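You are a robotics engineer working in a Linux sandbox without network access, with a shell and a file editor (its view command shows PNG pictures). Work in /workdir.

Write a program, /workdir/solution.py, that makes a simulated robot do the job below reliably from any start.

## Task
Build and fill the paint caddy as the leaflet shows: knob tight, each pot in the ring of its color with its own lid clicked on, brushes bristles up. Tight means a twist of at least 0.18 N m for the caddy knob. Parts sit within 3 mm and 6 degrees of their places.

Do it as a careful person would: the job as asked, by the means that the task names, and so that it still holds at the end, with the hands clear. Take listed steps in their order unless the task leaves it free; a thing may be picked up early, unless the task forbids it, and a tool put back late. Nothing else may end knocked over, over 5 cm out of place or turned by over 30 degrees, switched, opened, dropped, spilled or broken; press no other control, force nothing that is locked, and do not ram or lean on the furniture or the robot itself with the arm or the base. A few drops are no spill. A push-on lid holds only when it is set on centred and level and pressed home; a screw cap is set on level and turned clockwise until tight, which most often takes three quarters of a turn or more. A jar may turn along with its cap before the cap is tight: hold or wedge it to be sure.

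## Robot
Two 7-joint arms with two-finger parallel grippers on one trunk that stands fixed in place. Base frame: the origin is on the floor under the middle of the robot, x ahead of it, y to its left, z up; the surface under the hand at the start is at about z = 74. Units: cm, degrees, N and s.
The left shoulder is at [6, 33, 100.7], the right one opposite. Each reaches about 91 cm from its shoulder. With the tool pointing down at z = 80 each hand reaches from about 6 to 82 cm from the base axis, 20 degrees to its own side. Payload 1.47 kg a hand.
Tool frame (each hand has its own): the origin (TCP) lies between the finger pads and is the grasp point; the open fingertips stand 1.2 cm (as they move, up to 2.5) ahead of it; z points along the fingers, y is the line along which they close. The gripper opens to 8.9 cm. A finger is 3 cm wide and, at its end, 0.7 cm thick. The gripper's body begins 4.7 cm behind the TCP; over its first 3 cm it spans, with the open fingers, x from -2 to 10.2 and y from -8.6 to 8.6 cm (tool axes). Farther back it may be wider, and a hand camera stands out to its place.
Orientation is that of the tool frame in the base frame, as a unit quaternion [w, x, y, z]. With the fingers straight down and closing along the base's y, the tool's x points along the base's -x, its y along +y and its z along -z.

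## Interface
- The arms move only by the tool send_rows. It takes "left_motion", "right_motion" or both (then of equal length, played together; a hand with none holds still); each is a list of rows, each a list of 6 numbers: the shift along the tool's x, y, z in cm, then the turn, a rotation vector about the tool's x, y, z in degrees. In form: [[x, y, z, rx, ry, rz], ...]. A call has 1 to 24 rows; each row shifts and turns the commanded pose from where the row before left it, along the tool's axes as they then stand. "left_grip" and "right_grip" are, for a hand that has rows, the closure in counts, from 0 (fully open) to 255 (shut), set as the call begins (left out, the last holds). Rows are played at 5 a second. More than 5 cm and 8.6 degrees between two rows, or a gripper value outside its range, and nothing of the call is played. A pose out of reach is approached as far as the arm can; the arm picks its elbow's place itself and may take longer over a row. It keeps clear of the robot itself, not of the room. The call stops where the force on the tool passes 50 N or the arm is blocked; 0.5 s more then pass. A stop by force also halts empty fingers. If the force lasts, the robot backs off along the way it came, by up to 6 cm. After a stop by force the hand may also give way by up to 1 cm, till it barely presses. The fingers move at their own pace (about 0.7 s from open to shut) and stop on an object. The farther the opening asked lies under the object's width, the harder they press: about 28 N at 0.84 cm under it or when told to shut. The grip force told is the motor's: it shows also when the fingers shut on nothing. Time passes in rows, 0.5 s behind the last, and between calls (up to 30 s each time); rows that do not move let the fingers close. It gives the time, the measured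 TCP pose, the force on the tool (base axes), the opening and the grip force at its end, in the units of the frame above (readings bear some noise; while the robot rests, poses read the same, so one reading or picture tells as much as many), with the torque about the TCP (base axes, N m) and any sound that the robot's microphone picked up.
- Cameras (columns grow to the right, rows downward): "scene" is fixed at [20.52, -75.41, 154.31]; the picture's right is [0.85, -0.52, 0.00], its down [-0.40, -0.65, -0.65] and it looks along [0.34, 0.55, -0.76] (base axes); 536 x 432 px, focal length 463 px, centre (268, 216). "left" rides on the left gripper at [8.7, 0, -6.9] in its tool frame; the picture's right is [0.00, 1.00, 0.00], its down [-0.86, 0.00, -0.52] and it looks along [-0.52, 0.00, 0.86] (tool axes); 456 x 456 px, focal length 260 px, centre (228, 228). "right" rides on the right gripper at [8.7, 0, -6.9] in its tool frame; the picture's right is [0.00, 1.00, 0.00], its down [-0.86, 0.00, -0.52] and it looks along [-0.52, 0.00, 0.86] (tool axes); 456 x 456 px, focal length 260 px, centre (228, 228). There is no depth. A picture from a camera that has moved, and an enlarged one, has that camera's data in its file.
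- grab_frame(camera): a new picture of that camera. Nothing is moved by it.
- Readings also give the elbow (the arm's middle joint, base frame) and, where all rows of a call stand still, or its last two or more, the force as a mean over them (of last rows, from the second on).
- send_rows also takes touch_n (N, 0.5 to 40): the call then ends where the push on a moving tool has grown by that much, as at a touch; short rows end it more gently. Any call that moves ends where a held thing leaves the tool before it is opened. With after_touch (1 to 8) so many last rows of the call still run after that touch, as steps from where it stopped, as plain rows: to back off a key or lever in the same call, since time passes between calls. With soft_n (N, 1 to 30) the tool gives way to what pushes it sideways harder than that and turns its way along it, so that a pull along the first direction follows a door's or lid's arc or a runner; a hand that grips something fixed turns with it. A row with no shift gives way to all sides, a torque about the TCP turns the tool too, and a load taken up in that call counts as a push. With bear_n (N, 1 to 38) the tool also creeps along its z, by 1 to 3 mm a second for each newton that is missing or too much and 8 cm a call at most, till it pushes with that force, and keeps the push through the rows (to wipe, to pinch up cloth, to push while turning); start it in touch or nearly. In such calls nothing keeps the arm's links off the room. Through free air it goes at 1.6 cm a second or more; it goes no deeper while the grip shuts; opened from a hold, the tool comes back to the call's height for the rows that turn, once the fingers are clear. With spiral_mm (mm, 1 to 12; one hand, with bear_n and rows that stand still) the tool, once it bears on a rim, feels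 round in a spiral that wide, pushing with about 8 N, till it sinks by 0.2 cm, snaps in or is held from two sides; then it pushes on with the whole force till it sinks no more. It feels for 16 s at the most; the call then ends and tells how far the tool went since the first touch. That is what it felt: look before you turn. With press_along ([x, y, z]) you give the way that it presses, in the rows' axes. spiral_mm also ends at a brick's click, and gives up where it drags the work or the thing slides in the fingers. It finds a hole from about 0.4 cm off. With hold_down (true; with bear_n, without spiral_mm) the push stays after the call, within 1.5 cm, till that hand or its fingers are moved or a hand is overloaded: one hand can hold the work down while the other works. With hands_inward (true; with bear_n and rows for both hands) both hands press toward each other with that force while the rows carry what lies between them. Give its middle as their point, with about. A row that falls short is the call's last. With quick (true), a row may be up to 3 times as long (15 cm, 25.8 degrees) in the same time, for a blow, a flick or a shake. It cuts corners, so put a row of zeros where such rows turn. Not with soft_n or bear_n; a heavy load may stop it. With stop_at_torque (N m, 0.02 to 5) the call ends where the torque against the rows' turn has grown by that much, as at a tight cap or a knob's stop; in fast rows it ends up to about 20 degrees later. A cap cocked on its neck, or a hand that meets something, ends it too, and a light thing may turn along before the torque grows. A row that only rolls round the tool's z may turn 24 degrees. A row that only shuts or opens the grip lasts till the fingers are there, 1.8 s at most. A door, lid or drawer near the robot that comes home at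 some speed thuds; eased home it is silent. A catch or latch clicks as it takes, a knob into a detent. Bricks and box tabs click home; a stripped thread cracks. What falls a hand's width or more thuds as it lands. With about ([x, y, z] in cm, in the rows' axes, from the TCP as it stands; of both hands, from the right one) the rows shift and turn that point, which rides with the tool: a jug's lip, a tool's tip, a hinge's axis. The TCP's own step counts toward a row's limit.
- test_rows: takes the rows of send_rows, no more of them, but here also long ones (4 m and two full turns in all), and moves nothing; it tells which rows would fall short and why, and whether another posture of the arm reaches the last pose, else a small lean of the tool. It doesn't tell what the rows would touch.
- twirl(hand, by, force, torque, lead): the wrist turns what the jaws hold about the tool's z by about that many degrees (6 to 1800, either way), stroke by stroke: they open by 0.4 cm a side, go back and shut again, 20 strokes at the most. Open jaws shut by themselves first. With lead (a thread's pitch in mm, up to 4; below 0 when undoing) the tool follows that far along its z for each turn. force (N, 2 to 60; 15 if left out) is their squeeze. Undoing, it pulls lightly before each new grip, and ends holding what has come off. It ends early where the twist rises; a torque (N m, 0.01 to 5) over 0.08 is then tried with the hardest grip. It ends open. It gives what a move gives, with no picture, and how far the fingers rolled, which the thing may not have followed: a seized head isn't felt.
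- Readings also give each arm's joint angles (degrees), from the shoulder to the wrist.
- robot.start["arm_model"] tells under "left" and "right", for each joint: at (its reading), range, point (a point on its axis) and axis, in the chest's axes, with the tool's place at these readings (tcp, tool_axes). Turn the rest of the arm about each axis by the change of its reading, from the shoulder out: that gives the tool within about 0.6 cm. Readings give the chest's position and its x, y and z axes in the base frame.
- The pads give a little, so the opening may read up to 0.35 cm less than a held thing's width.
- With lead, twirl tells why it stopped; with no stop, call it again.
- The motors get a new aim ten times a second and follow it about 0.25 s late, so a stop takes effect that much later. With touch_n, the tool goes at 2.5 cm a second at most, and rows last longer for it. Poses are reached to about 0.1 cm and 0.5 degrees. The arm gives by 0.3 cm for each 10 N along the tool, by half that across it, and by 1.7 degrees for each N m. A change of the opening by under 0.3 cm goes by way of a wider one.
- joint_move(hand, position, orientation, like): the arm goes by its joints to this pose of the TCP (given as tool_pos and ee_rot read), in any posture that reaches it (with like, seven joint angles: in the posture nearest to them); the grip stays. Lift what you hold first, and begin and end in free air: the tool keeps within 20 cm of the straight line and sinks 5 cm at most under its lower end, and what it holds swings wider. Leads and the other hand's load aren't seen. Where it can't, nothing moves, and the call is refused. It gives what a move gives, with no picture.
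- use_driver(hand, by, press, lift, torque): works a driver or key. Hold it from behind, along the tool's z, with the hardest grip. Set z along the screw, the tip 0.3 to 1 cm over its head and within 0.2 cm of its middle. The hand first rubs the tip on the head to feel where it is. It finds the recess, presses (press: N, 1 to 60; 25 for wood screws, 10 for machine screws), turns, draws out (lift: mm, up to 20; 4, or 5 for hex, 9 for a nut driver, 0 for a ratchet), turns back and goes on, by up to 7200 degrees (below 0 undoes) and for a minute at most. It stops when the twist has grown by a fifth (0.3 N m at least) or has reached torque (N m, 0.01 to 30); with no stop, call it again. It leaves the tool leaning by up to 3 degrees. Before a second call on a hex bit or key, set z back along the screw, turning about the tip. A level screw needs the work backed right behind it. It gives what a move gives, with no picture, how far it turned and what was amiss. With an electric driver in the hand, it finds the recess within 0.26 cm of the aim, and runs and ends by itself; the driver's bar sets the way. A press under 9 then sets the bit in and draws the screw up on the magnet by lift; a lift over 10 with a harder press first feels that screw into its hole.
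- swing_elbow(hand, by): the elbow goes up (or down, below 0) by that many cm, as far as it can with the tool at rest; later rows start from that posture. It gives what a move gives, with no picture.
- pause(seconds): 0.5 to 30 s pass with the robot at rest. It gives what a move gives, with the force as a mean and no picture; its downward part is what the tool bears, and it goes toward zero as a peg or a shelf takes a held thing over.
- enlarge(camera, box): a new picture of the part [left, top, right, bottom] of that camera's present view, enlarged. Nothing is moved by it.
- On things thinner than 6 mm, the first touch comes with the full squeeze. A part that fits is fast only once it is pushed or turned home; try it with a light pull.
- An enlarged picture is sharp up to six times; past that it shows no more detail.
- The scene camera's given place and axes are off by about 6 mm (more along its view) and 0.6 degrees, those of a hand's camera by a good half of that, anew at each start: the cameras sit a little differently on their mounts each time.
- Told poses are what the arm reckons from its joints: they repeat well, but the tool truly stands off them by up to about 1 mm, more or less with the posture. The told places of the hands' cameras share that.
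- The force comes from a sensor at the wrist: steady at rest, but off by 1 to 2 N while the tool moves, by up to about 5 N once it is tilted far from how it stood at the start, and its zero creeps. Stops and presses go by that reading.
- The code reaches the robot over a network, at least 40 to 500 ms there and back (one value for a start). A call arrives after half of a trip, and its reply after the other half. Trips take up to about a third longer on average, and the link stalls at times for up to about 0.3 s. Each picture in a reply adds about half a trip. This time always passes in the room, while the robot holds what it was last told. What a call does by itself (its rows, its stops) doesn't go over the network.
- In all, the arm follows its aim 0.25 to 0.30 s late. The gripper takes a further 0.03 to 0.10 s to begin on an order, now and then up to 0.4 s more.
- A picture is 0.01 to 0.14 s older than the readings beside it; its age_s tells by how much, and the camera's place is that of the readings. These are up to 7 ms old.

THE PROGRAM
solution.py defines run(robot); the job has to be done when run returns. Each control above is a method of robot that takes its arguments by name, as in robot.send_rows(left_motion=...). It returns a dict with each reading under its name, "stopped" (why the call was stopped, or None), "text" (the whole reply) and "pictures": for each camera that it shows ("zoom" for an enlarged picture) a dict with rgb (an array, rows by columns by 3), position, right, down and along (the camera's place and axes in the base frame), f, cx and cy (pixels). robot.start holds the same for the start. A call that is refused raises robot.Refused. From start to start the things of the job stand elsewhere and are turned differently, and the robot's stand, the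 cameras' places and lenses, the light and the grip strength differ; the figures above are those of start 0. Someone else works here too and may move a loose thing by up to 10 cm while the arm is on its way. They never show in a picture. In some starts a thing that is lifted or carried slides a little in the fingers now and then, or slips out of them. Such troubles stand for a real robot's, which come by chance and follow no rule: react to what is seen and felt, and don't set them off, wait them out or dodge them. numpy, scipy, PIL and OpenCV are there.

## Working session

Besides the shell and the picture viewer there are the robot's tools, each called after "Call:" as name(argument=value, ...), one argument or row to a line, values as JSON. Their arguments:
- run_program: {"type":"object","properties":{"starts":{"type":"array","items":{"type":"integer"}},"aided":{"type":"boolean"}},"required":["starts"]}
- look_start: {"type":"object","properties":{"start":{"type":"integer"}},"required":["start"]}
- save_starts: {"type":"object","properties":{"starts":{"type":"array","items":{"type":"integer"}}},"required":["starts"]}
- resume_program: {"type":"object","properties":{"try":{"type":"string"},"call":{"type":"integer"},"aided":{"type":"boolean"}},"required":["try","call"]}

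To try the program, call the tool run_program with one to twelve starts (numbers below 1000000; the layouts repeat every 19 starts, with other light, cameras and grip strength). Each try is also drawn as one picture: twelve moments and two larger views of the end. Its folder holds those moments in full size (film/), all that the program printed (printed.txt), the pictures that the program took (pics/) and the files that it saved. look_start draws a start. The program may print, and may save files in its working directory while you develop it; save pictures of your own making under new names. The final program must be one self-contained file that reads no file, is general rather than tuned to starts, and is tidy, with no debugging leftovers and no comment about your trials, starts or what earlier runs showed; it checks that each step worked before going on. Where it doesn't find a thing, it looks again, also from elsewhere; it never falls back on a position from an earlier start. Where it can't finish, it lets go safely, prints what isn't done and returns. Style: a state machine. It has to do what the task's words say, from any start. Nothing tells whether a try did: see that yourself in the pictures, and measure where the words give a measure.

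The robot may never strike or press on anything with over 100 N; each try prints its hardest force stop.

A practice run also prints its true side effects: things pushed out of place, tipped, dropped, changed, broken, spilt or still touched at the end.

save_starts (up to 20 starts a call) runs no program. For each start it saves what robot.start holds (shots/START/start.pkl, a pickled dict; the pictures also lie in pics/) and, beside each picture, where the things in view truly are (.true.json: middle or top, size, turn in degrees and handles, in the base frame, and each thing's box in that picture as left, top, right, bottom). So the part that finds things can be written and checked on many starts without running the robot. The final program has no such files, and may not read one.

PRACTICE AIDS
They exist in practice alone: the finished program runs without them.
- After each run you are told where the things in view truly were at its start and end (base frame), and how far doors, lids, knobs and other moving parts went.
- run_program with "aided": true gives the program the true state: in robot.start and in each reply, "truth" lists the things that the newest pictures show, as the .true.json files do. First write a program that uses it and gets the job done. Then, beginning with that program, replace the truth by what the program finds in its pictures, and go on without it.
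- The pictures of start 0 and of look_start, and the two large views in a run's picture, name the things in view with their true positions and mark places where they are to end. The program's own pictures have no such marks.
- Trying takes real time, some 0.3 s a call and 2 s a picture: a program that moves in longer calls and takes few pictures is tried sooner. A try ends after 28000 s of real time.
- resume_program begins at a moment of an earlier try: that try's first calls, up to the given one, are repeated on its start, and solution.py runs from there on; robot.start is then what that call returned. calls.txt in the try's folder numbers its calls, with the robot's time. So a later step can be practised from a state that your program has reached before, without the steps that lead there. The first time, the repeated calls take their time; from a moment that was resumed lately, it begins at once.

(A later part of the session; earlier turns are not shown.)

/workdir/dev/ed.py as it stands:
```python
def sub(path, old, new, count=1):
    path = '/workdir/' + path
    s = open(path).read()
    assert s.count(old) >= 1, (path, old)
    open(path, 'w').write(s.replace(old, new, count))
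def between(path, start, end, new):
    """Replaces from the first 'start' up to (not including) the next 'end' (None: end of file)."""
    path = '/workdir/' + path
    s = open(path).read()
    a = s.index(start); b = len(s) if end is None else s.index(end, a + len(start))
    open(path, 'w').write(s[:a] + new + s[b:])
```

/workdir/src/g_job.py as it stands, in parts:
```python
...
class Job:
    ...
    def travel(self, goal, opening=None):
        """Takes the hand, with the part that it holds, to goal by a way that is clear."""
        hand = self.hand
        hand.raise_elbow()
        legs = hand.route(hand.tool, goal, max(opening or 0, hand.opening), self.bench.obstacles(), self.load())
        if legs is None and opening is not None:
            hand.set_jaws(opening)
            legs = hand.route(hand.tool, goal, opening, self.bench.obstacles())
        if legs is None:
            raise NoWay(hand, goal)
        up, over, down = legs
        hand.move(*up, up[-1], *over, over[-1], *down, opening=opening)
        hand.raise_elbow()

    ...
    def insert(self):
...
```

```bash
cd /workdir; python3 - <<'E'
import sys; sys.path.insert(0,'dev')
from ed import *
sub('src/g_job.py','''        if legs is None and opening is not None:
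''','''        if legs is None and opening is not None and opening < hand.opening:
''')
E
W=230 sh dev/brief.sh runs/022_start109/log.txt | sed -n 58,135p
```

```text
 104.9       fit BASE pic#49 s0.69 v1.00 at [63.6  -2.98 75.29] shift [-0.16 -0.06 -0.24] turn [ 0.24  0.45 -0.07] tilt 0.5
 104.9       fit BASE pic#52 s0.89 v1.00 at [63.82 -3.45 73.06] shift [ 0.05 -0.53  0.53] turn [-0.43  0.52  0.25] tilt 0.7
 104.9       fit BASE pic#52 s0.96 v1.00 at [63.87 -3.41 73.67] shift [ 0.1  -0.49  0.55] turn [-0.34  0.02  0.43] tilt 0.3
 104.9       fit BASE pic#52 s0.96 v1.00 at [63.87 -3.41 73.67] shift [ 0.1  -0.49 -0.05] turn [-0.35  0.05  0.43] tilt 0.4
 104.9       fit BASE pic#52 s0.96 v1.00 at [63.87 -3.41 73.67] shift [ 0.1  -0.49 -0.65] turn [-0.34  0.04  0.43] tilt 0.4
 104.9       fit BASE pic#52 s0.81 v1.00 at [63.87 -3.39 74.74] shift [ 0.1  -0.47 -0.18] turn [-0.05 -0.43  0.39] tilt 0.4
 104.9       fit BASE pic#52 s0.73 v1.00 at [64.06 -3.32 75.26] shift [ 0.29 -0.4  -0.27] turn [ 0.2   0.05 -0.39] tilt 0.2
 104.9       fit BASE pic#55 s0.76 v1.00 at [63.47 -2.92 72.59] shift [-0.3   0.    0.07] turn [0.14 0.82 0.02] tilt 0.8
 104.9       fit BASE pic#55 s0.94 v1.00 at [63.54 -3.03 73.72] shift [-0.23 -0.11  0.6 ] turn [0.15 0.32 0.6 ] tilt 0.3
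 104.9       fit BASE pic#55 s0.94 v1.00 at [63.54 -3.03 73.72] shift [-0.23 -0.11 -0.  ] turn [0.15 0.32 0.6 ] tilt 0.3
 104.9       fit BASE pic#55 s0.94 v1.00 at [63.55 -3.03 73.72] shift [-0.22 -0.11 -0.6 ] turn [0.17 0.33 0.6 ] tilt 0.4
 104.9       fit BASE pic#55 s0.71 v1.00 at [63.56 -3.08 74.93] shift [-0.21 -0.16  0.01] turn [-0.15  0.38  0.73] tilt 0.4
 104.9       fit BASE pic#55 s0.64 v1.00 at [63.73 -3.27 75.3 ] shift [-0.04 -0.35 -0.22] turn [-0.17  0.37  0.16] tilt 0.4
 104.9       mount cost 1.6 25
 104.9       fit BASE pic#56 s0.92 v1.00 at [63.79 -3.15 74.  ] shift [ 0.02 -0.23  0.  ] turn [0.   0.   0.49] tilt 0.0
 104.9   mounts [array([ 0.18,  0.16,  0.04, -0.21,  0.02, -0.13]), array([-0.06,  0.13, -0.29,  0.22, -0.32, -0.07])] parts [('grey spacer', [77.5, 12.9]), ('black brush holder', [65.9, 21.9]), ('brown carrying grip', [66.5, 30.7
 104.9 CHOOSE 
 104.9   plan grey spacer left cost 4.2 lean 35 at [77.49 12.91 74.  ] tilt 0 yaw -38 -> (-71, 0) base cpu 0.5
 104.9 APPROACH grey spacer
 122.2    #57 r 24  p [44.0, -45.9, 100.91] F [-0.4, -0.4, 0.2] o 8.88   
 123.8    #58 r 5  p [44.02, -45.92, 107.95] F [-0.6, -0.4, -0.1] o 8.88   
 124.7    #59 swing r 0 {'by': 25} p [44.02, -45.92, 107.93] F [-0.5, -0.1, 0.0] o 8.88   
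 130.2    #60 l 24 {'left_grip': 143} p [68.4, 21.69, 85.7] F [-0.3, 0.0, -0.4] o 3.88   
 132.6    #61 l 9 {'left_grip': 143} p [77.06, 13.15, 85.66] F [0.1, 0.1, 0.0] o 3.88   
 132.6       fit SPACER pic#62 s0.91 v1.00 at [77.58 13.03 74.  ] shift [ 0.  0. -0.] turn [0. 0. 0.] tilt 0.0
 132.6 GRASP grey spacer
 134.5    #63 l 3  p [77.28, 13.14, 83.09] F [-0.2, 0.5, -0.3] o 3.88   
 134.5       fit SPACER pic#64 s0.93 v1.00 at [77.56 13.02 73.96] shift [-0.02 -0.   -0.04] turn [0. 0. 0.] tilt 0.0
 135.9    #65 l 3  p [77.29, 13.14, 83.1] F [-0.1, 0.4, -0.2] o 3.88   
 137.8    #66 l 3 {'touch_n': 5} p [77.22, 13.21, 80.77] F [-0.1, 0.2, -0.3] o 3.88   
 138.9    #67 l 1 {'left_grip': 255} p [77.22, 13.22, 80.78] F [0.0, 0.0, 0.0] o 2.28   
 138.9 LIFT grey spacer
 140.1    #68 l 3  p [77.24, 13.27, 83.28] F [-0.2, 0.2, -0.7] o 2.28   
 140.1       hold: pic#69 s 0.62/0.62/0.78/0.78 origin in tool [-4.21 -0.01  5.55] change [-0.66 -0.01 -0.28] turn [ 0.   -8.25 -0.  ] True
 140.1 CARRY grey spacer
 145.1    #70 l 20  p [63.36, -2.76, 97.31] F [-0.3, 0.1, -0.5] o 2.28   
 146.3    #71 swing l 0 {'by': 25} p [63.41, -2.77, 97.36] F [-0.4, 0.2, -0.7] o 2.28   
 146.3 ALIGN grey spacer
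 146.3       hold: pic#72 s 0.81/0.81/0.81/0.81/0.81 origin in tool [-4.21 -0.01  5.55] change [-0.  0.  0.] turn [-0. -0. -0.] True
 146.3       fit BASE pic#73 s0.87 v0.45 at [63.84 -2.87 74.01] shift [0.05 0.27 0.01] turn [-0.   -0.02 -0.38] tilt 0.0
 148.0    #74 l 3  p [63.46, -2.41, 95.72] F [0.2, 0.6, -0.7] o 2.28   
 148.0       hold: pic#75 s 0.81/0.81/0.81/0.83/0.81 origin in tool [-4.21 -0.01  5.55] change [-0.  0.  0.] turn [-0.  0.  0.] True
 148.0       fit BASE pic#76 s0.89 v0.47 at [63.83 -2.87 74.01] shift [-0.01  0.01  0.01] turn [ 0.   -0.01  0.01] tilt 0.0
 148.0 INSERT grey spacer
 149.7    #77 l 3  p [63.48, -2.43, 95.73] F [0.0, 0.1, -0.9] o 2.28   
 152.4    #78 l 24 {'touch_n': 6} p [63.44, -2.44, 94.7] F [-0.1, 0.4, -0.7] o 2.28  stopped in row 11 (left hand): TOUCH 
 153.7    #79 l 3  p [63.38, -2.36, 97.35] F [-0.1, 0.3, -1.0] o 2.28   
 153.7 ALIGN grey spacer
 153.7       hold: pic#80 s 0.79/0.71/0.79/0.82/0.82 origin in tool [-3.7   0.03  5.8 ] change [0.51 0.05 0.25] turn [-0.41  5.78 -0.3 ] True
 153.7 CARRY grey spacer
 154.9    #81 swing l 0 {'by': 25} p [63.37, -2.37, 97.32] F [-0.1, 0.2, -1.0] o 2.28   
 157.2    #82 l 8  p [63.58, -2.53, 97.3] F [-0.2, 0.0, -0.5] o 2.28   
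 157.2 ALIGN grey spacer
 157.2       hold: pic#83 s 0.84/0.84/0.84/0.84/0.84 origin in tool [-3.7   0.03  5.8 ] change [-0.  0.  0.] turn [-0. -0.  0.] True
 157.2       fit BASE pic#84 s0.93 v0.50 at [63.86 -2.9  74.01] shift [ 0.02 -0.03  0.01] turn [ 0.   -0.01 -0.05] tilt 0.0
 158.9    #85 l 3  p [63.55, -2.59, 95.69] F [0.0, 0.2, -0.8] o 2.28   
 158.9       hold: pic#86 s 0.85/0.86 origin in tool [-3.7   0.03  5.8 ] change [-0.  0.  0.] turn [ 0. -0.  0.] True
 158.9       fit BASE pic#87 s0.92 v0.53 at [63.85 -2.89 74.02] shift [-0.01  0.    0.02] turn [-0.   -0.01  0.02] tilt 0.0
 158.9 INSERT grey spacer
 160.5    #88 l 3  p [63.64, -2.65, 95.68] F [0.0, 0.2, -0.8] o 2.28   
 165.9    #89 l 24 {'touch_n': 6} p [63.7, -2.71, 91.16] F [-0.9, 1.3, -1.8] o 2.24  stopped in row 24 (left hand): TOUCH 
 167.6    #90 l 5  p [63.74, -2.77, 97.33] F [0.2, 0.5, -0.6] o 2.24   
 167.6 ALIGN grey spacer
 167.6       hold: pic#91 s 0.66/0.62/0.66/0.81/0.82 origin in tool [-4.15  0.02  5.42] change [-0.45 -0.01 -0.38] turn [-0.03 -6.89  0.04] True
 167.6 TROUBLE the grey spacer keeps sliding in the fingers | orce: [0.0, -0.4, 0.4] | right_mean force: [-0.01, -0.36, 0.21] | right_moment: [0.06, 0.01, 0.0] | right_opening: 8.88 | right_gripper_force: 0.0 | right_joint angles:
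 167.6   scene pic 92
 167.6 RECOVER grey spacer
 169.2    #93 l 3  p [63.74, -2.76, 97.31] F [0.4, 0.3, -0.6] o 2.24   
 169.2 CARRY grey spacer
 170.2    #94 swing l 0 {'by': 25} p [63.74, -2.76, 97.31] F [0.3, 0.2, -0.9] o 2.24   
 175.1    #95 l 21  p [43.13, 3.63, 83.17] F [-0.2, 0.4, -0.8] o 2.24   
 176.0    #96 swing l 0 {'by': 25} p [43.15, 3.64, 83.19] F [-0.2, 0.4, -0.7] o 2.24   
 176.0 ALIGN grey spacer
 176.0       hold: pic#97 s 0.73/0.73/0.73/0.73/0.73 origin in tool [-4.15  0.02  5.42] change [-0.  0.  0.] turn [-0. -0.  0.] True
 176.0 INSERT grey spacer
 177.5    #98 l 3  p [43.25, 3.6, 81.58] F [-0.1, 0.4, -0.6] o 2.24   
 179.8    #99 l 11 {'touch_n': 4} p [43.15, 3.67, 80.7] F [-0.1, 0.1, -0.2] o 2.24  stopped in row 8 (left hand): TOUCH 
 179.8 RELEASE grey spacer
```

```bash
cd /workdir; cat dev/v.py; cat dev/lib.py | head -60; cat src/b_vision.py
```

```text
exec(open('/workdir/dev/lib.py').read())
r=Run(sys.argv[1]); ims=[r.show(int(n)) for n in sys.argv[2:]]
sheet(ims,cols=min(len(ims),3))
import glob,pickle,json,sys,time,os
for _f in sorted(glob.glob('/workdir/src/[a-y]_*.py')): exec(compile(open(_f).read(),_f,'exec'))
np.set_printoptions(precision=2,suppress=True,linewidth=200)
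def logviews(run,err=None):
    out={}
    for d in pickle.load(open(f'/workdir/runs/{run}/log.pkl','rb')):
        if d['cam']=='scene': continue
        out[d['name']]=View(d,d['st'][d['cam']+'_opening'],np.zeros(6) if err is None else np.array(err[d['cam']]))
        out[d['name']].hand=d['cam']
    return out
def truth(s):
    T={};n=0;seen=set()
    for f in glob.glob(f'/workdir/shots/{s%19}/pics/*.true.json'):
        for t in json.load(open(f))['things']:
            k=t['name']
            if k=='chubby brush':
                if tuple(t['centre']) in seen: continue
                seen.add(tuple(t['centre'])); k=f'brush {n}'; n+=1
            T[k]=standing(*t['centre'][:2],t['yaw'],t['foot_top_z'][0])
    return T
def overlay(v,items,k=1,others=(),mask=False):
    im=cv2.resize(v.rgb,None,fx=k,fy=k,interpolation=cv2.INTER_CUBIC).copy()
    if mask:
        m=cv2.resize(v.free,None,fx=k,fy=k,interpolation=cv2.INTER_NEAREST)<.5; im[m]=im[m]//2+np.array([60,0,60],np.uint8)
    for it in items:
        shape,fr=it[:2]
        P,_,_=edges_of(v,shape,fr,others)
        if not len(P): continue
        for u in (v.project(P)+.5)*k-.5:
            c,r=int(round(u[0])),int(round(u[1]))
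            if 0<=c<im.shape[1]-1 and 0<=r<im.shape[0]-1: im[r:r+(2 if k>1 else 1),c:c+(2 if k>1 else 1)]=(0,255,0)
        if len(it)>2:
            u=v.project(fr[:3,3])*k; cv2.putText(im,it[2],(int(u[0])+8,int(u[1])-10),0,.4,(255,255,0),1)
    return im
def sheet(ims,out='/tmp/a.png',cols=4):
    ims=list(ims)
    while len(ims)%cols: ims.append(0*ims[0])
    cv2.imwrite(out,np.vstack([np.hstack(ims[i:i+cols]) for i in range(0,len(ims),cols)])[:,:,::-1])
class Run:
    def __init__(s,name):
        s.name=name; s.d=pickle.load(open(f'/workdir/runs/{name}/log.pkl','rb'))
        s.files=sorted((f for f in glob.glob(f'/workdir/runs/{name}/pics/*.png') if 'scene' not in f and '/000_' not in f),key=lambda f:int(os.path.basename(f).split('_')[0]))
        assert len(s.files)==len(s.d['views']),(len(s.files),len(s.d['views']))
    def view(s,n):
        f=s.files[sorted(s.d['views']).index(n)]; m=s.d['views'][n]; t=m['told']
        pic=dict(rgb=cv2.imread(f)[:,:,::-1],f=m['f'],cx=m['centre'][0]+.5,cy=m['centre'][1]+.5,position=t[:3,3],right=t[:3,0],down=t[:3,1],along=t[:3,2])
        return View(pic,m['opening'],m['mount'])
    def fits(s,n): return [f for f in s.d['fits'] if f['n']==n]
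    def show(s,n,k=1):
        v=s.view(n); im=overlay(v,[(globals()[f['shape']],f['pose']) for f in s.fits(n)[-1:]],k,[(globals()[a],b) for f in s.fits(n)[-1:] for a,b in f['others']])
        cv2.putText(im,str(n),(4,14),0,.5,(255,255,0),1); return im


# ------------------------------------------------------------------------------------ pictures

def lookup(image, pixels):
    """The image's values at these pixels (an array of any shape that ends in column, row)."""
    flat = pixels.reshape(-1, 2).astype(np.float32)
    padded = np.zeros((-(-len(flat) // 1024) * 1024, 2), np.float32)
    padded[:len(flat)] = flat
    values = cv2.remap(image, padded.reshape(-1, 1024, 2), None, cv2.INTER_LINEAR)
    return values.reshape(len(padded), -1)[:len(flat)].reshape(pixels.shape[:-1] + image.shape[2:])


def edge_field(image, floor):
    """Edge directions as doubled-angle vectors, whose length tends to 1 for edges well over floor."""
    gx, gy = (cv2.Sobel(image, cv2.CV_32F, *order, scale=1 / 8) for order in ((1, 0), (0, 1)))
    vectors = np.dstack([(gx * gx - gy * gy).sum(2), (2 * gx * gy).sum(2)])
    strength = np.linalg.norm(vectors, axis=2, keepdims=True)
    return vectors / (strength + np.float32(floor ** 2))


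def doubled(normals):
    return np.stack([normals[..., 0] ** 2 - normals[..., 1] ** 2, 2 * normals[..., 0] * normals[..., 1]], -1)


@dataclass
class Tint:
    hue: float
    saturation: float
    value: float

    @classmethod
    def of(cls, rgb):
        hue, saturation, value = colorsys.rgb_to_hsv(*(np.asarray(rgb, float) / 255))
        return cls(hue * 360, saturation, value)

    def near(self, hue, within, least_saturation):
        return abs(wrap(self.hue - hue)) < within and self.saturation > least_saturation

    @property
    def paint(self):
        """The name of the paint that this is, or None."""
        name = min(HUES, key=lambda colour: abs(wrap(self.hue - HUES[colour])))
        return name if self.near(HUES[name], 38 if name == "green" else 22, 0.42 if name == "blue" else 0.3) else None


class View:
    """A picture from a hand's camera, with the camera's model."""

    def __init__(self, picture, opening, mount_error):
        self.rgb = np.ascontiguousarray(picture["rgb"][..., :3], np.uint8)
        self.f, self.centre = picture["f"], np.array([picture["cx"], picture["cy"]]) - 0.5
        axes = Rotation.from_matrix(np.array([picture[k] for k in ("right", "down", "along")]).T).as_matrix()
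        self.told = pose(picture["position"], axes)
        self.tool = self.told @ inverse(CAMERA)
        self.opening = opening
        self.soft = cv2.GaussianBlur(np.sqrt(self.rgb.astype(np.float32) / 255), (0, 0), 1.0)
        grain = np.median(np.linalg.norm(np.diff(self.soft, axis=1), axis=2))
        self.floor = float(np.clip(3 * grain, 0.007, 0.014))
        self.edges = edge_field(self.soft, self.floor)
        self.remount(mount_error)

    def remount(self, error):
        """Takes the camera to sit off its told place by error (shift and turn in its own axes)."""
        self.camera = self.told @ pose(error[:3], rot(error[3:]))
        self.eye = self.camera[:3, 3]
        inside = np.zeros(self.rgb.shape[:2], np.float32)
        inside[2:-2, 2:-2] = 1
        self.inside = self.without(inside, [gripper_blocks(self.opening)[PALM]])
        self.free = self.without(self.inside, gripper_blocks(self.opening)[:PALM])

    def without(self, mask, blocks):
        mask = mask.copy()
        for block in blocks:
            corners = block.reshape(-1, 3)
            corners = corners + 0.15 * np.sign(corners - corners.mean(0))
            corners[:, 2] = np.maximum(corners[:, 2], -7.5)
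            pixels = np.clip(self.project(apply(self.tool, corners)), -2e4, 2e4).astype(np.int32)
            cv2.fillConvexPoly(mask, cv2.convexHull(pixels), 0)
        return mask

    def project(self, points):
        local = (points - self.eye) @ self.camera[:3, :3]
        return self.centre + self.f * local[..., :2] / np.maximum(local[..., 2:], 0.1)

    def scale(self, point):
        """Pixels to the cm at a point."""
        return self.f / max((point - self.eye) @ self.camera[:3, 2], 1.0)

    def normals(self, points, tangents):
        way = self.project(points + 0.01 * tangents) - self.project(points)
        return way[..., ::-1] * (1, -1) / (np.linalg.norm(way, axis=-1, keepdims=True) + 1e-12)

    def shows(self, points, others=()):
        """Which points are in the picture and hidden neither by others nor by the fingers."""
        pixels, local = self.project(points), apply(inverse(self.tool), points)
        in_front = (abs(local[:, 1]) < self.opening / 2 + 0.15) | (local[:, 0] > 1.5)
        shown = np.where(in_front, lookup(self.inside, pixels), lookup(self.free, pixels)) > 0.99
        for shape, frame in others:
            back = inverse(frame)
            shown &= ~shape.hides(apply(back, points), apply(back, self.eye), 0.0)
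        return shown

    def tint(self, points, others=(), vivid=False):
        """The median colour at those points that show, or of the most vivid third of them."""
        points = points[self.shows(points, others)]
        if len(points) < 3:
            return Tint(np.nan, np.nan, np.nan)
        colours = lookup(self.rgb, self.project(points)).astype(float)
        if vivid:
            colours = colours[np.argsort(colours.min(1) / (colours.max(1) + 20))[:len(colours) // 3]]
        return Tint.of(np.median(colours, axis=0))

    def plan(self, image, height, corner, cell, size):
        """The image as it falls on a level plane: rows run along y and columns along x from corner."""
        axes = self.camera[:3, :3]
        plane = axes.T @ np.column_stack([cell * X, cell * Y, (*corner, height) - self.eye])
        lens = np.array([[self.f, 0, self.centre[0]], [0, self.f, self.centre[1]], [0, 0, 1]])
        return cv2.warpPerspective(image, lens @ plane, size, flags=cv2.INTER_LINEAR | cv2.WARP_INVERSE_MAP)


@dataclass
class Match:
    """A shape laid over pictures: how well the edges agree, what share of them shows and how many points."""
    pose: np.ndarray
    support: float
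    seen: float
    count: int


def edges_of(view, shape, frame, others):
    points, tangents = shape.outline(apply(inverse(frame), view.eye))
    points, tangents = apply(frame, points), tangents @ frame[:3, :3].T
    shown = view.shows(points, others)
    return points[shown], tangents[shown], shown.mean()


def moved(frame, pivot, step):
    """The frame after a step (shift, turn) made in the pivot's axes and about its origin."""
    return pivot @ pose(step[:3], rot(step[3:])) @ inverse(pivot) @ frame


def agreement(view, points, tangents):
    """For each point of an edge: up to 1 if the picture has an edge there that runs the same way."""
    pixels, normals = view.project(points), view.normals(points, tangents)
    near = pixels[:, None] + normals[:, None] * np.array([-0.7, 0, 0.7])[:, None]
    return (lookup(view.edges, near) * doubled(normals)[:, None]).sum(2).max(1)


def support(views, shape, frame, others=()):
    agreements, shares = [], []
    for view in views:
        points, tangents, seen = edges_of(view, shape, frame, others)
        shares.append(seen)
        if len(points) >= 8:
            agreements.extend(agreement(view, points, tangents))
    return Match(frame, float(np.mean(agreements or [0])), float(np.mean(shares)), len(agreements))


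def search(view, shape, frame, pivot, spans, others=(), keep=1):
    """The best poses on a grid of steps within spans (shift, turn) from frame, best first."""
    points, tangents, _ = edges_of(view, shape, frame, others)
    if len(points) < 8:
        return [frame]
    stride = 1 + len(points) // 150
    points, tangents = points[::stride], tangents[::stride]
    pixels, normals = view.project(points), view.normals(points, tangents)
    nudged = [view.project(apply(moved(np.eye(4), pivot, 0.01 * unit), points)) for unit in np.eye(6)]
    speeds = [np.sqrt(np.mean((there - pixels) ** 2) * 2) / 0.01 for there in nudged]
    pitch = 2.5
    while np.prod([2 * np.ceil(s * v / pitch) + 1 for s, v in zip(spans, speeds)]) > 6000:
        pitch *= 1.15
    ticks = [np.linspace(-s, s, 2 * int(np.ceil(s * v / pitch)) + 1) for s, v in zip(spans, speeds)]
    steps = np.stack(np.meshgrid(*ticks, indexing="ij"), -1).reshape(-1, 6)
    turns = pivot[:3, :3] @ rot(steps[:, 3:])
    places = pivot[:3, 3] + steps[:, :3] @ pivot[:3, :3].T
    tried = apply(inverse(pivot), points) @ turns.transpose(0, 2, 1) + places[:, None]
    edges = cv2.GaussianBlur(view.edges, (0, 0), 0.4 * pitch)
    scores = np.einsum("kni,ni->k", lookup(edges, view.project(tried)), doubled(normals))
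    grid = scores.reshape([len(t) for t in ticks])
    peaks = np.flatnonzero(grid == maximum_filter(grid, 3))
    return [moved(frame, pivot, steps[k]) for k in peaks[np.argsort(-scores[peaks])[:keep]]]


def nearest_edges(view, points, tangents, reach, nudges):
    """For each point: the way in pixels to the nearest edge, how sure that is, and how each nudge moves it."""
    pixels, normals = view.project(points), view.normals(points, tangents)
    offsets = np.arange(-reach - 1, reach + 1.1, 0.5)
    profile = lookup(view.soft, pixels[:, None] + normals[:, None] * offsets[:, None])
    slope, offsets = np.linalg.norm(profile[:, 2:] - profile[:, :-2], axis=2), offsets[2:-2]
    before, at, after = slope[:, :-2], slope[:, 1:-1], slope[:, 2:]
    merit = ((at >= before) & (at > after)) * at / (at + 2 * view.floor) * np.exp(-(offsets / reach) ** 2)
    best = np.arange(len(points)), merit.argmax(1)
    bend = np.minimum(before[best] - 2 * at[best] + after[best], -1e-9)
    gaps = offsets[best[1]] + 0.25 * (before[best] - after[best]) / bend
    trust = (merit[best] > 0) * at[best] ** 2 / (at[best] ** 2 + view.floor ** 2)
    pulls = [((view.project(apply(nudge, points)) - pixels) * normals).sum(1) for nudge in nudges]
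    return gaps, trust, np.column_stack(pulls)


def refine(views, shape, frame, pivot, play, others=(), reaches=(5, 3, 2, 2)):
    """Draws the shape onto the nearest edges; play is how freely it may shift and turn."""
    play = np.asarray(play, float)
    units = np.diag(play)[play > 0]
    amounts, nudges = np.zeros(len(units)), [moved(np.eye(4), pivot, 0.01 * unit) for unit in units]
    for reach in reaches:
        outlines = [(view, *edges_of(view, shape, moved(frame, pivot, amounts @ units), others)[:2]) for view in views]
        found = [nearest_edges(*outline, reach, nudges) for outline in outlines if len(outline[1]) >= 8]
        if not found:
            break
        gaps, trust, pulls = (np.concatenate(column) for column in zip(*found))
        pulls, change = pulls / 0.01, np.zeros(len(units))
        for _ in range(4):
            weights = trust / (1 + ((gaps - pulls @ change) / (0.3 * reach)) ** 2) / 4
            change = np.linalg.solve(pulls.T @ (pulls * weights[:, None]) + np.eye(len(units)),
                                     pulls.T @ (gaps * weights) - amounts)
        amounts += change
    return support(views, shape, moved(frame, pivot, amounts @ units), others)


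def locate(view, shape, frame, spans, play, pivot=None, others=(), keep=3):
    """Searches round frame, refines the likeliest poses and returns the best match."""
    pivot = pose(frame[:3, 3]) if pivot is None else pivot
    matches = [refine([view], shape, start, start @ inverse(frame) @ pivot, play, others)
               for start in search(view, shape, frame, pivot, spans, others, keep)]
    return max(matches, key=lambda match: match.support)


def likeliest(options):
    """The best match from pairs of a doubt and a match."""
    return max(options, key=lambda option: option[1].support - option[0])[1]
```

```bash
cd /workdir; python3 dev/v.py 022_start109 69 72 75 80 86 91
```

```text
(no output)
```

View /tmp/a.png

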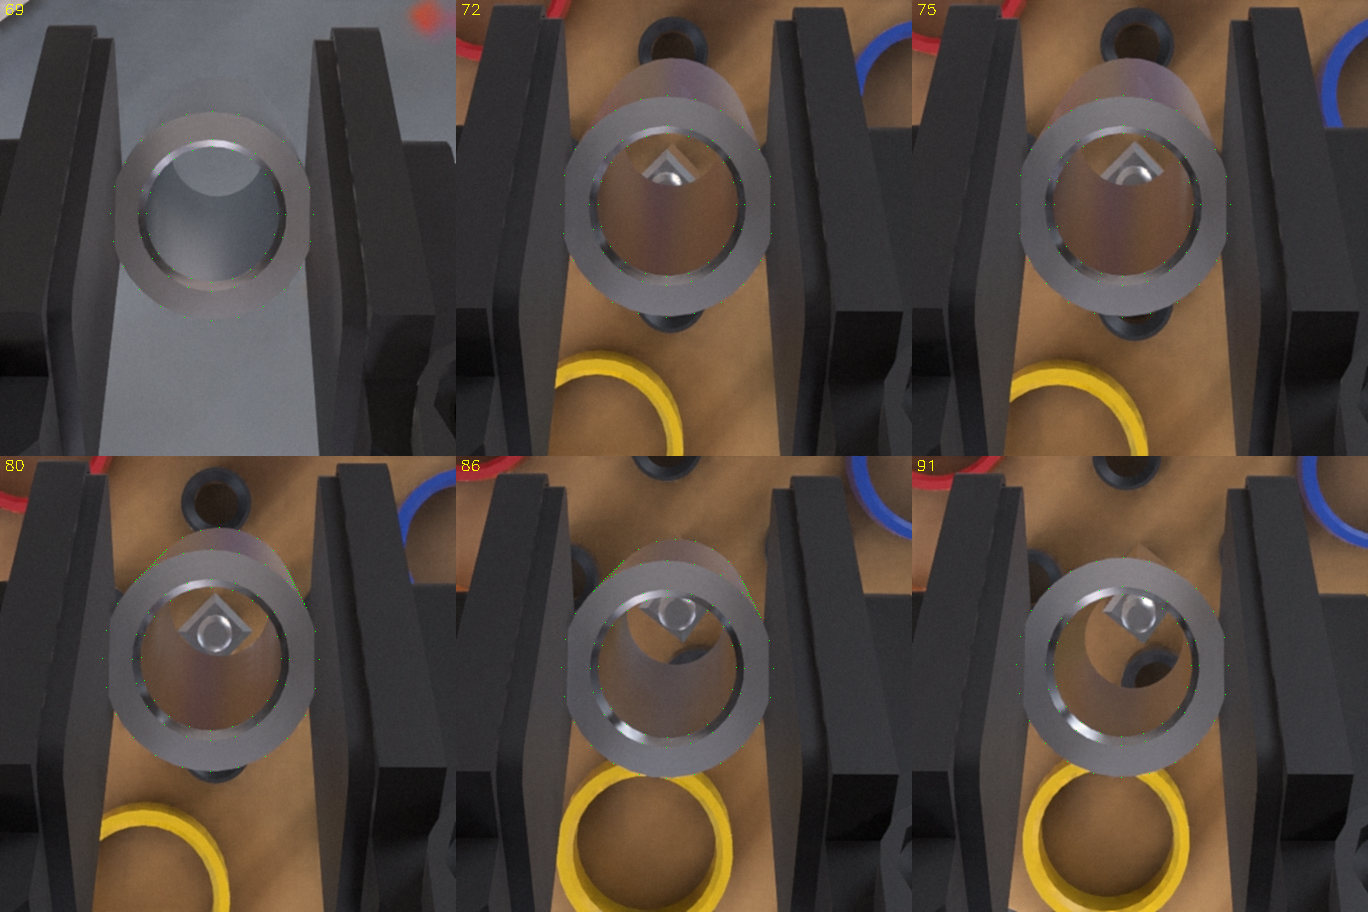

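```bash
cd /workdir; cat src/a_geometry.py
```

```text
"""Builds and fills the paint caddy with two arms, guided by the hand cameras.

Lengths are in cm and angles in degrees. A pose is a 4 x 4 matrix in the robot's base frame; the
origin of a part is the middle of its underside and its z is its axis.
"""
import colorsys
import itertools
from dataclasses import dataclass, replace
from enum import Enum, auto
from functools import cached_property, lru_cache, partial

import cv2
import numpy as np
from scipy.ndimage import maximum_filter
from scipy.optimize import least_squares
from scipy.spatial import ConvexHull
from scipy.spatial.transform import Rotation

TABLE = 74.0
X, Y, Z = np.eye(3)


# --------------------------------------------------------------------------------------- poses

def rot(vector):
    """Rotation matrix (or matrices) of a rotation vector in degrees."""
    return Rotation.from_rotvec(np.asarray(vector, float), degrees=True).as_matrix()


def turn_of(matrix):
    return Rotation.from_matrix(matrix[:3, :3]).as_rotvec(degrees=True)


def pose(position=(0, 0, 0), axes=np.eye(3)):
    result = np.eye(4)
    result[:3, :3], result[:3, 3] = axes, position
    return result


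def standing(x, y, yaw=0.0, z=TABLE):
    return pose((x, y, z), rot(Z * yaw))


def inverse(frame):
    return pose(-frame[:3, 3] @ frame[:3, :3], frame[:3, :3].T)


def apply(frame, points):
    return np.asarray(points, float) @ frame[:3, :3].T + frame[:3, 3]


def shifted(frame, shift):
    return pose(frame[:3, 3] + shift, frame[:3, :3])


def wrap(angle, period=360.0):
    return (angle + period / 2) % period - period / 2


def bearing(vector):
    return float(np.degrees(np.arctan2(vector[1], vector[0])))


def heading(angle):
    return np.array([np.cos(np.radians(angle)), np.sin(np.radians(angle)), 0.0])


def yaw_of(frame):
    return bearing(frame[:3, 0])


def tilt_of(frame):
    return float(np.degrees(np.arccos(np.clip(frame[2, 2], -1, 1))))


def apart(a, b):
    """Level distance between two poses."""
    return float(np.linalg.norm(a[:2, 3] - b[:2, 3]))


def angle_between(a, b):
    return float(np.linalg.norm(turn_of(inverse(a) @ b)))


def close(a, b, within, turned):
    """Whether two poses differ by less than this distance and this angle."""
    return np.linalg.norm(a[:3, 3] - b[:3, 3]) < within and angle_between(a, b) < turned


def attitude(yaw, lean=0.0):
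    """Tool axes: fingers down, camera towards yaw, fingers swung towards the camera's side by lean."""
    return rot(Z * yaw) @ rot(-Y * lean) @ np.diag([1.0, -1.0, -1.0])


def spread(low, high, step):
    """Evenly spaced values that cover low to high, at most step apart."""
    return np.linspace(low, high, int(np.ceil((high - low) / step - 1e-9)) + 1)


# -------------------------------------------------------------------------------------- shapes

class Shape:
    """What a thing fills and which edges it shows, in its own frame.

    solids: upright cones (x, y, foot z, foot radius, top z, top radius).
    circles: level edges (x, y, z, radius). lines: straight edges (start, end).
    face: height of the circles by which the thing is spotted from above.
    period: the least turn about its axis that leaves it as it was, 0 for a round thing.
    reversible: whether it is the same upside down. sides: the solids whose flanks show, if not all.
    """

    def __init__(self, solids=(), circles=(), lines=(), face=None, period=0, reversible=False, spacing=0.3, sides=None):
        self.solids = np.array(solids, float).reshape(-1, 6)
        self.sides = self.solids if sides is None else np.array(sides, float).reshape(-1, 6)
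        self.face, self.period, self.reversible, self.spacing = face, period, reversible, spacing
        points, tangents = [np.zeros((0, 3))], [np.zeros((0, 3))]
        for x, y, z, radius in circles:
            count = int(np.clip(2 * np.pi * radius / spacing, 20, 120))
            out = np.array([heading(a) for a in np.arange(count) * 360 / count])
            points.append((x, y, z) + radius * out)
            tangents.append(np.cross(Z, out))
        for start, end in np.array(lines, float).reshape(-1, 2, 3):
            points.append(self.along(start, end))
            tangents.append(np.tile((end - start) / np.linalg.norm(end - start), (len(points[-1]), 1)))
        self.points, self.tangents = np.vstack(points), np.vstack(tangents)
        self.height = max(self.solids[:, 4].max(initial=0), face or 0)
        self.radius = (np.hypot(*self.solids[:, :2].T) + self.solids[:, [3, 5]].max(1)).max(initial=0)
        self.middle, self.size = Z * self.height / 2, np.hypot(self.radius, self.height / 2)

    def along(self, start, end):
        count = max(2, int(np.linalg.norm(end - start) / self.spacing))
        return start + np.outer((np.arange(count) + 0.5) / count, end - start)

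    def outline(self, eye):
        """Points and tangents of the edges and flanks that show from eye."""
        points, tangents = [self.points], [self.tangents]
        for x, y, z0, r0, z1, r1 in self.sides:
            towards = eye[:2] - (x, y)
            distance = np.linalg.norm(towards)
            if distance > 1.5 * max(r0, r1):
                swing = np.degrees(np.arccos(max(r0, r1) / distance))
                for side in (heading(bearing(towards) + swing), heading(bearing(towards) - swing)):
                    start, end = (x, y, z0) + r0 * side, (x, y, z1) + r1 * side
                    points.append(self.along(start, end))
                    tangents.append(np.tile((end - start) / np.linalg.norm(end - start), (len(points[-1]), 1)))
        points, tangents = np.vstack(points), np.vstack(tangents)
        shown = ~self.hides(points, eye, -0.04)
        return points[shown], tangents[shown]

    def hides(self, points, eye, grown):
        """Which points lie behind the solids, grown by so much, as seen from eye."""
        x, y, z0, r0, z1, r1 = self.solids.T
        ray = eye - points
        rise = np.where(abs(ray[:, 2:]) < 1e-6, 1e-6, ray[:, 2:])
        ends = (z0 - grown - points[:, 2:]) / rise, (z1 + grown - points[:, 2:]) / rise
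        first, last = np.maximum(np.minimum(*ends), 0), np.minimum(np.maximum(*ends), 1)
        dx, dy = points[:, :1] - x, points[:, 1:2] - y
        nearest = -(dx * ray[:, :1] + dy * ray[:, 1:2]) / (ray[:, :1] ** 2 + ray[:, 1:2] ** 2 + 1e-9)
        t = np.clip(nearest, first, last)
        gap = np.hypot(dx + t * ray[:, :1], dy + t * ray[:, 1:2])
        return ((first < last) & (gap < np.minimum(r0, r1) + grown)).any(1)

    def distance(self, points):
        """How far each point keeps from the solids, which are taken down to the table."""
        x, y, _, r0, top, r1 = self.solids.T
        aside = np.hypot(points[:, :1] - x, points[:, 1:2] - y) - np.maximum(r0, r1)
        above = points[:, 2:] - top
        return np.where((aside > 0) & (above > 0), np.hypot(aside, above), np.maximum(aside, above)).min(1)

    @cached_property
    def skin(self):
        """Points all over the solids."""
        rings = [(x, y, z, max(r0, r1)) for x, y, z0, r0, z1, r1 in self.solids for z in spread(z0, z1, 1.0)]
        rings += [(x, y, z, r0 / 2) for x, y, z0, r0, z1, _ in self.solids if r0 > 1.2 for z in (z0, z1)]
        return np.array([(x, y, z) + radius * heading(a) for x, y, z, radius in rings for a in range(0, 360, 30)])

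    @cached_property
    def symmetries(self):
        """The turns that leave it as it was."""
        spins = [standing(0, 0, yaw, 0) for yaw in np.arange(0, 360, self.period or 7.5)]
        return spins + [self.flip @ spin for spin in spins if self.reversible]

    @property
    def flip(self):
        """The turn that stands it on its head."""
        return pose(Z * self.height, rot(Y * 180))


class Block(Shape):
    """A convex thing that stands on the table, given by its corners and the edges that it shows."""

    def __init__(self, corners, lines, **traits):
        super().__init__(lines=lines, **traits)
        corners = np.array(corners, float)
        planes = np.unique(ConvexHull(corners).equations.round(6), axis=0)
        self.planes = planes[planes[:, 2] > -0.99]
        self.height, self.radius = corners[:, 2].max(), np.hypot(*corners[:, :2].T).max()

    def gaps(self, points):
        return points @ self.planes[:, :3].T + self.planes[:, 3]

    def distance(self, points):
        return self.gaps(points).max(1)

    def hides(self, points, eye, grown):
        rates = (eye - points) @ self.planes[:, :3].T + 1e-9
        crossings = (grown - self.gaps(points)) / rates
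        return np.where(rates < 0, crossings, 0).max(1).clip(0) < np.where(rates > 0, crossings, 1).min(1).clip(max=1)


def rod(z0, z1, radius, x=0.0, y=0.0):
    return x, y, z0, radius, z1, radius


def rims(*pairs, x=0.0, y=0.0):
    return [(x, y, z, radius) for z, radius in pairs]


def corners_of(half_x, half_y, z):
    return [(x * half_x, y * half_y, z) for x, y in ((1, 1), (-1, 1), (-1, -1), (1, -1))]


def rectangle(half_x, half_y, z):
    corners = corners_of(half_x, half_y, z)
    return list(zip(corners, corners[1:] + corners[:1]))


def tube(radius, height):
    edges = rims((0, radius), (0, 0.84), (0.08, 0.755), (height, radius), (height, 0.84), (height - 0.08, 0.755))
    return Shape([rod(0.06, height - 0.06, radius)], edges, face=height, reversible=True)


HUES = {"red": 355, "orange": 24, "yellow": 51, "green": 130, "blue": 221, "purple": 273}
RINGS = {colour: 7.3 * heading(-90 + 60 * k)[:2] for k, colour in enumerate(HUES)}
SOCKETS = [3.2 * heading(45 + 90 * k)[:2] for k in range(4)]
DECK, RING_TOP, SOCKET_TOP, POST_TOP, STUD_TOP = 1.8, 3.0, 2.8, 12.6, 14.0
RACK_FLOOR, RACK_TOP, RACK_HOLES = 0.6, 4.5, (-8.25, -2.75, 2.75, 8.25)

BASE = Shape(
    [rod(0, 1.63, 10.2), rod(DECK, POST_TOP, 0.65), rod(POST_TOP, STUD_TOP, 0.3)]
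    + [rod(DECK, RING_TOP, 2.25, x, y) for x, y in RINGS.values()]
    + [rod(DECK, SOCKET_TOP, 0.98, x, y) for x, y in SOCKETS],
    rims((1.63, 10.2))
    + [c for x, y in RINGS.values() for c in rims((DECK, 2.25), (RING_TOP, 2.25), x=x, y=y)]
    + [c for x, y in SOCKETS for c in rims((DECK, 0.98), (SOCKET_TOP, 0.98), x=x, y=y)],
    face=1.63, period=360, spacing=0.4, sides=())
HOLDER = Shape(
    [rod(0, 1.8, 1.3)] + [rod(0, 0.6, 1.12, x, y) for x, y in SOCKETS],
    [c for x, y in SOCKETS for c in rims((0, 1.12), (0.7, 1.12), (0.58, 0.72), x=x, y=y)],
    rectangle(1.15, 1.15, 1.8) + rectangle(0.6, 0.6, 1.8), face=0.7, period=90, sides=())
SPACER = tube(1.16, 5.2)
GRIP = tube(1.36, 4.0)
KNOB = Shape([rod(0, 1.4, 1.2), rod(1.4, 2.4, 1.5)], rims((0, 1.2), (1.4, 1.5), (2.4, 1.5)), face=2.4, spacing=0.2)
POT = Shape([rod(0, 3.0, 1.8), rod(3.0, 3.8, 1.72)],
            rims((0.13, 1.8), (3.03, 1.72), (3.8, 1.72), (3.8, 1.47)), face=3.8)
LID = Shape([rod(0, 1.05, 2.05)], rims((0, 2.05), (0, 1.76), (1.05, 2.05)), face=1.05, spacing=0.25)
BRUSH = Shape(
    [(0, 0, 0, 0.54, 4.0, 0.645), (0, 0, 4.0, 0.645, 11.1, 0.62), (0, 0, 11.1, 0.63, 14.2, 0.56),
     (0, 0, 14.2, 0.55, 15.0, 0.62), (0, 0, 15.0, 0.62, 16.1, 0.46), (0, 0, 16.1, 0.46, 17.1, 0.13)],
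    rims((0, 0.54), (11.1, 0.63), (14.2, 0.56), (17.1, 0.13)), spacing=0.5)
RACK = Block(corners_of(11.2, 2.25, 0) + corners_of(11.2, 2.25, RACK_TOP),
             rectangle(11.2, 2.25, 0) + rectangle(11.2, 2.25, RACK_TOP), face=RACK_TOP, period=180, spacing=0.4)
LEAFLET = Block([(x, y, z) for x, z in ((0, 0), (15.5, 27), (20.5, 27), (20.5, 0)) for y in (-21, 21)],
                [((0, -21, 0), (0, 21, 0))] + [((0, y, 0), (10.9, y, 19)) for y in (-21, 21)], spacing=1.5)


def gaps_to(points, shape, frame):
    """How far each point keeps from a thing and from the room under it."""
    if frame[2, 2] > 0.99:
        return shape.distance(apply(inverse(frame), points))
    return Shape([rod(0, z, 0.15, x, y) for x, y, z in apply(frame, shape.skin)]).distance(points)


def clearance(points, obstacles, enough):
    """How far the points keep from the obstacles, up to enough."""
    least = enough
    for shape, frame in obstacles:
        sine, cosine = np.hypot(*frame[:2, 2]), max(frame[2, 2], 0)
        near = points[points[:, 2] < frame[2, 3] + cosine * shape.height + sine * shape.radius + least]
        near = near[np.hypot(*(near[:, :2] - frame[:2, 3]).T) < shape.radius + sine * shape.height + least]
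        if len(near):
            least = min(least, gaps_to(near, shape, frame).min())
    return least


# ------------------------------------------------------------------------------------- gripper

FULL_OPENING = 8.89
PALM = 10                       # the blocks before this one are the fingers
CAMERA = pose((8.7, 0, -6.9), rot(-Y * 31.2) @ rot(Z * 90))


def fingertip(opening):
    """How far the fingertips stand ahead of the tool's origin."""
    return np.sqrt(5.5 ** 2 - (opening / 2 - 0.9) ** 2) - 3.0


def gripper_blocks(opening):
    """The hand as convex blocks, each given by the corners of its two end faces (tool axes)."""
    half, tip = opening / 2, fingertip(opening)

    def level(x0, x1, y0, y1, z):
        return [(x0, y0, z), (x1, y0, z), (x1, y1, z), (x0, y1, z)]

    def span(x, y0, y1, z):
        return level(-x, x, half + y0, half + y1, tip + z)

    finger = np.array([(span(1.5, 0, 0.7, 0), span(1.5, 0, 0.7, -0.8)),
                       (span(1.5, 0, 1.3, -0.8), span(1.5, 0, 1.3, -3.9)),
                       (span(1.4, 0.3, 1.7, -3.9), span(1.4, 0.3, 3.5, -5.5)),
                       (span(1.4, 0.3, 3.5, -5.5), span(0.9, 0.3, 5.05, -6.7)),
                       (span(0.7, 2.0, 5.05, -6.7), span(0.7, 2.0, 4.6, -9.0))])
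    body = np.array([(level(-2.4, 2.4, -5, 5, -4.7), level(-3.7, 3.7, -5, 5, -15.5)),
                     (level(-4.2, 4.2, -5.2, 5.2, -15.5), level(-4.8, 4.8, -5.2, 5.2, -24.7)),
                     (level(-5.5, -3, -1.7, 1.7, -8.1), level(-5.5, -3, -1.7, 1.7, -12)),
                     (level(3.2, 4.2, -0.6, 0.6, -11.4), level(8, 9, -0.6, 0.6, -8.4)),
                     (level(7.5, 11.3, -1.4, 1.4, -6.5), level(7.5, 11.3, -1.4, 1.4, -10.2))])
    return np.concatenate([finger, finger * (1, -1, 1), body])


@lru_cache(maxsize=None)
def gripper_skin(opening):
    """Points all over the hand, closer together near the fingertips."""
    points = []
    for front, back in gripper_blocks(opening):
        step = 0.7 if front[0, 2] > -4.5 else 1.2 if front[0, 2] > -15 else 2.5
        for t in spread(0, 1, step / np.linalg.norm(front - back, axis=1).max()):
            a, b, _, d = front + t * (back - front)
            for u, v in itertools.product(spread(0, 1, step / np.linalg.norm(b - a)),
                                          spread(0, 1, step / np.linalg.norm(d - a))):
                if t == 0 or u in (0, 1) or v in (0, 1):
                    points.append(a + u * (b - a) + v * (d - a))
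    return np.array(points)
```

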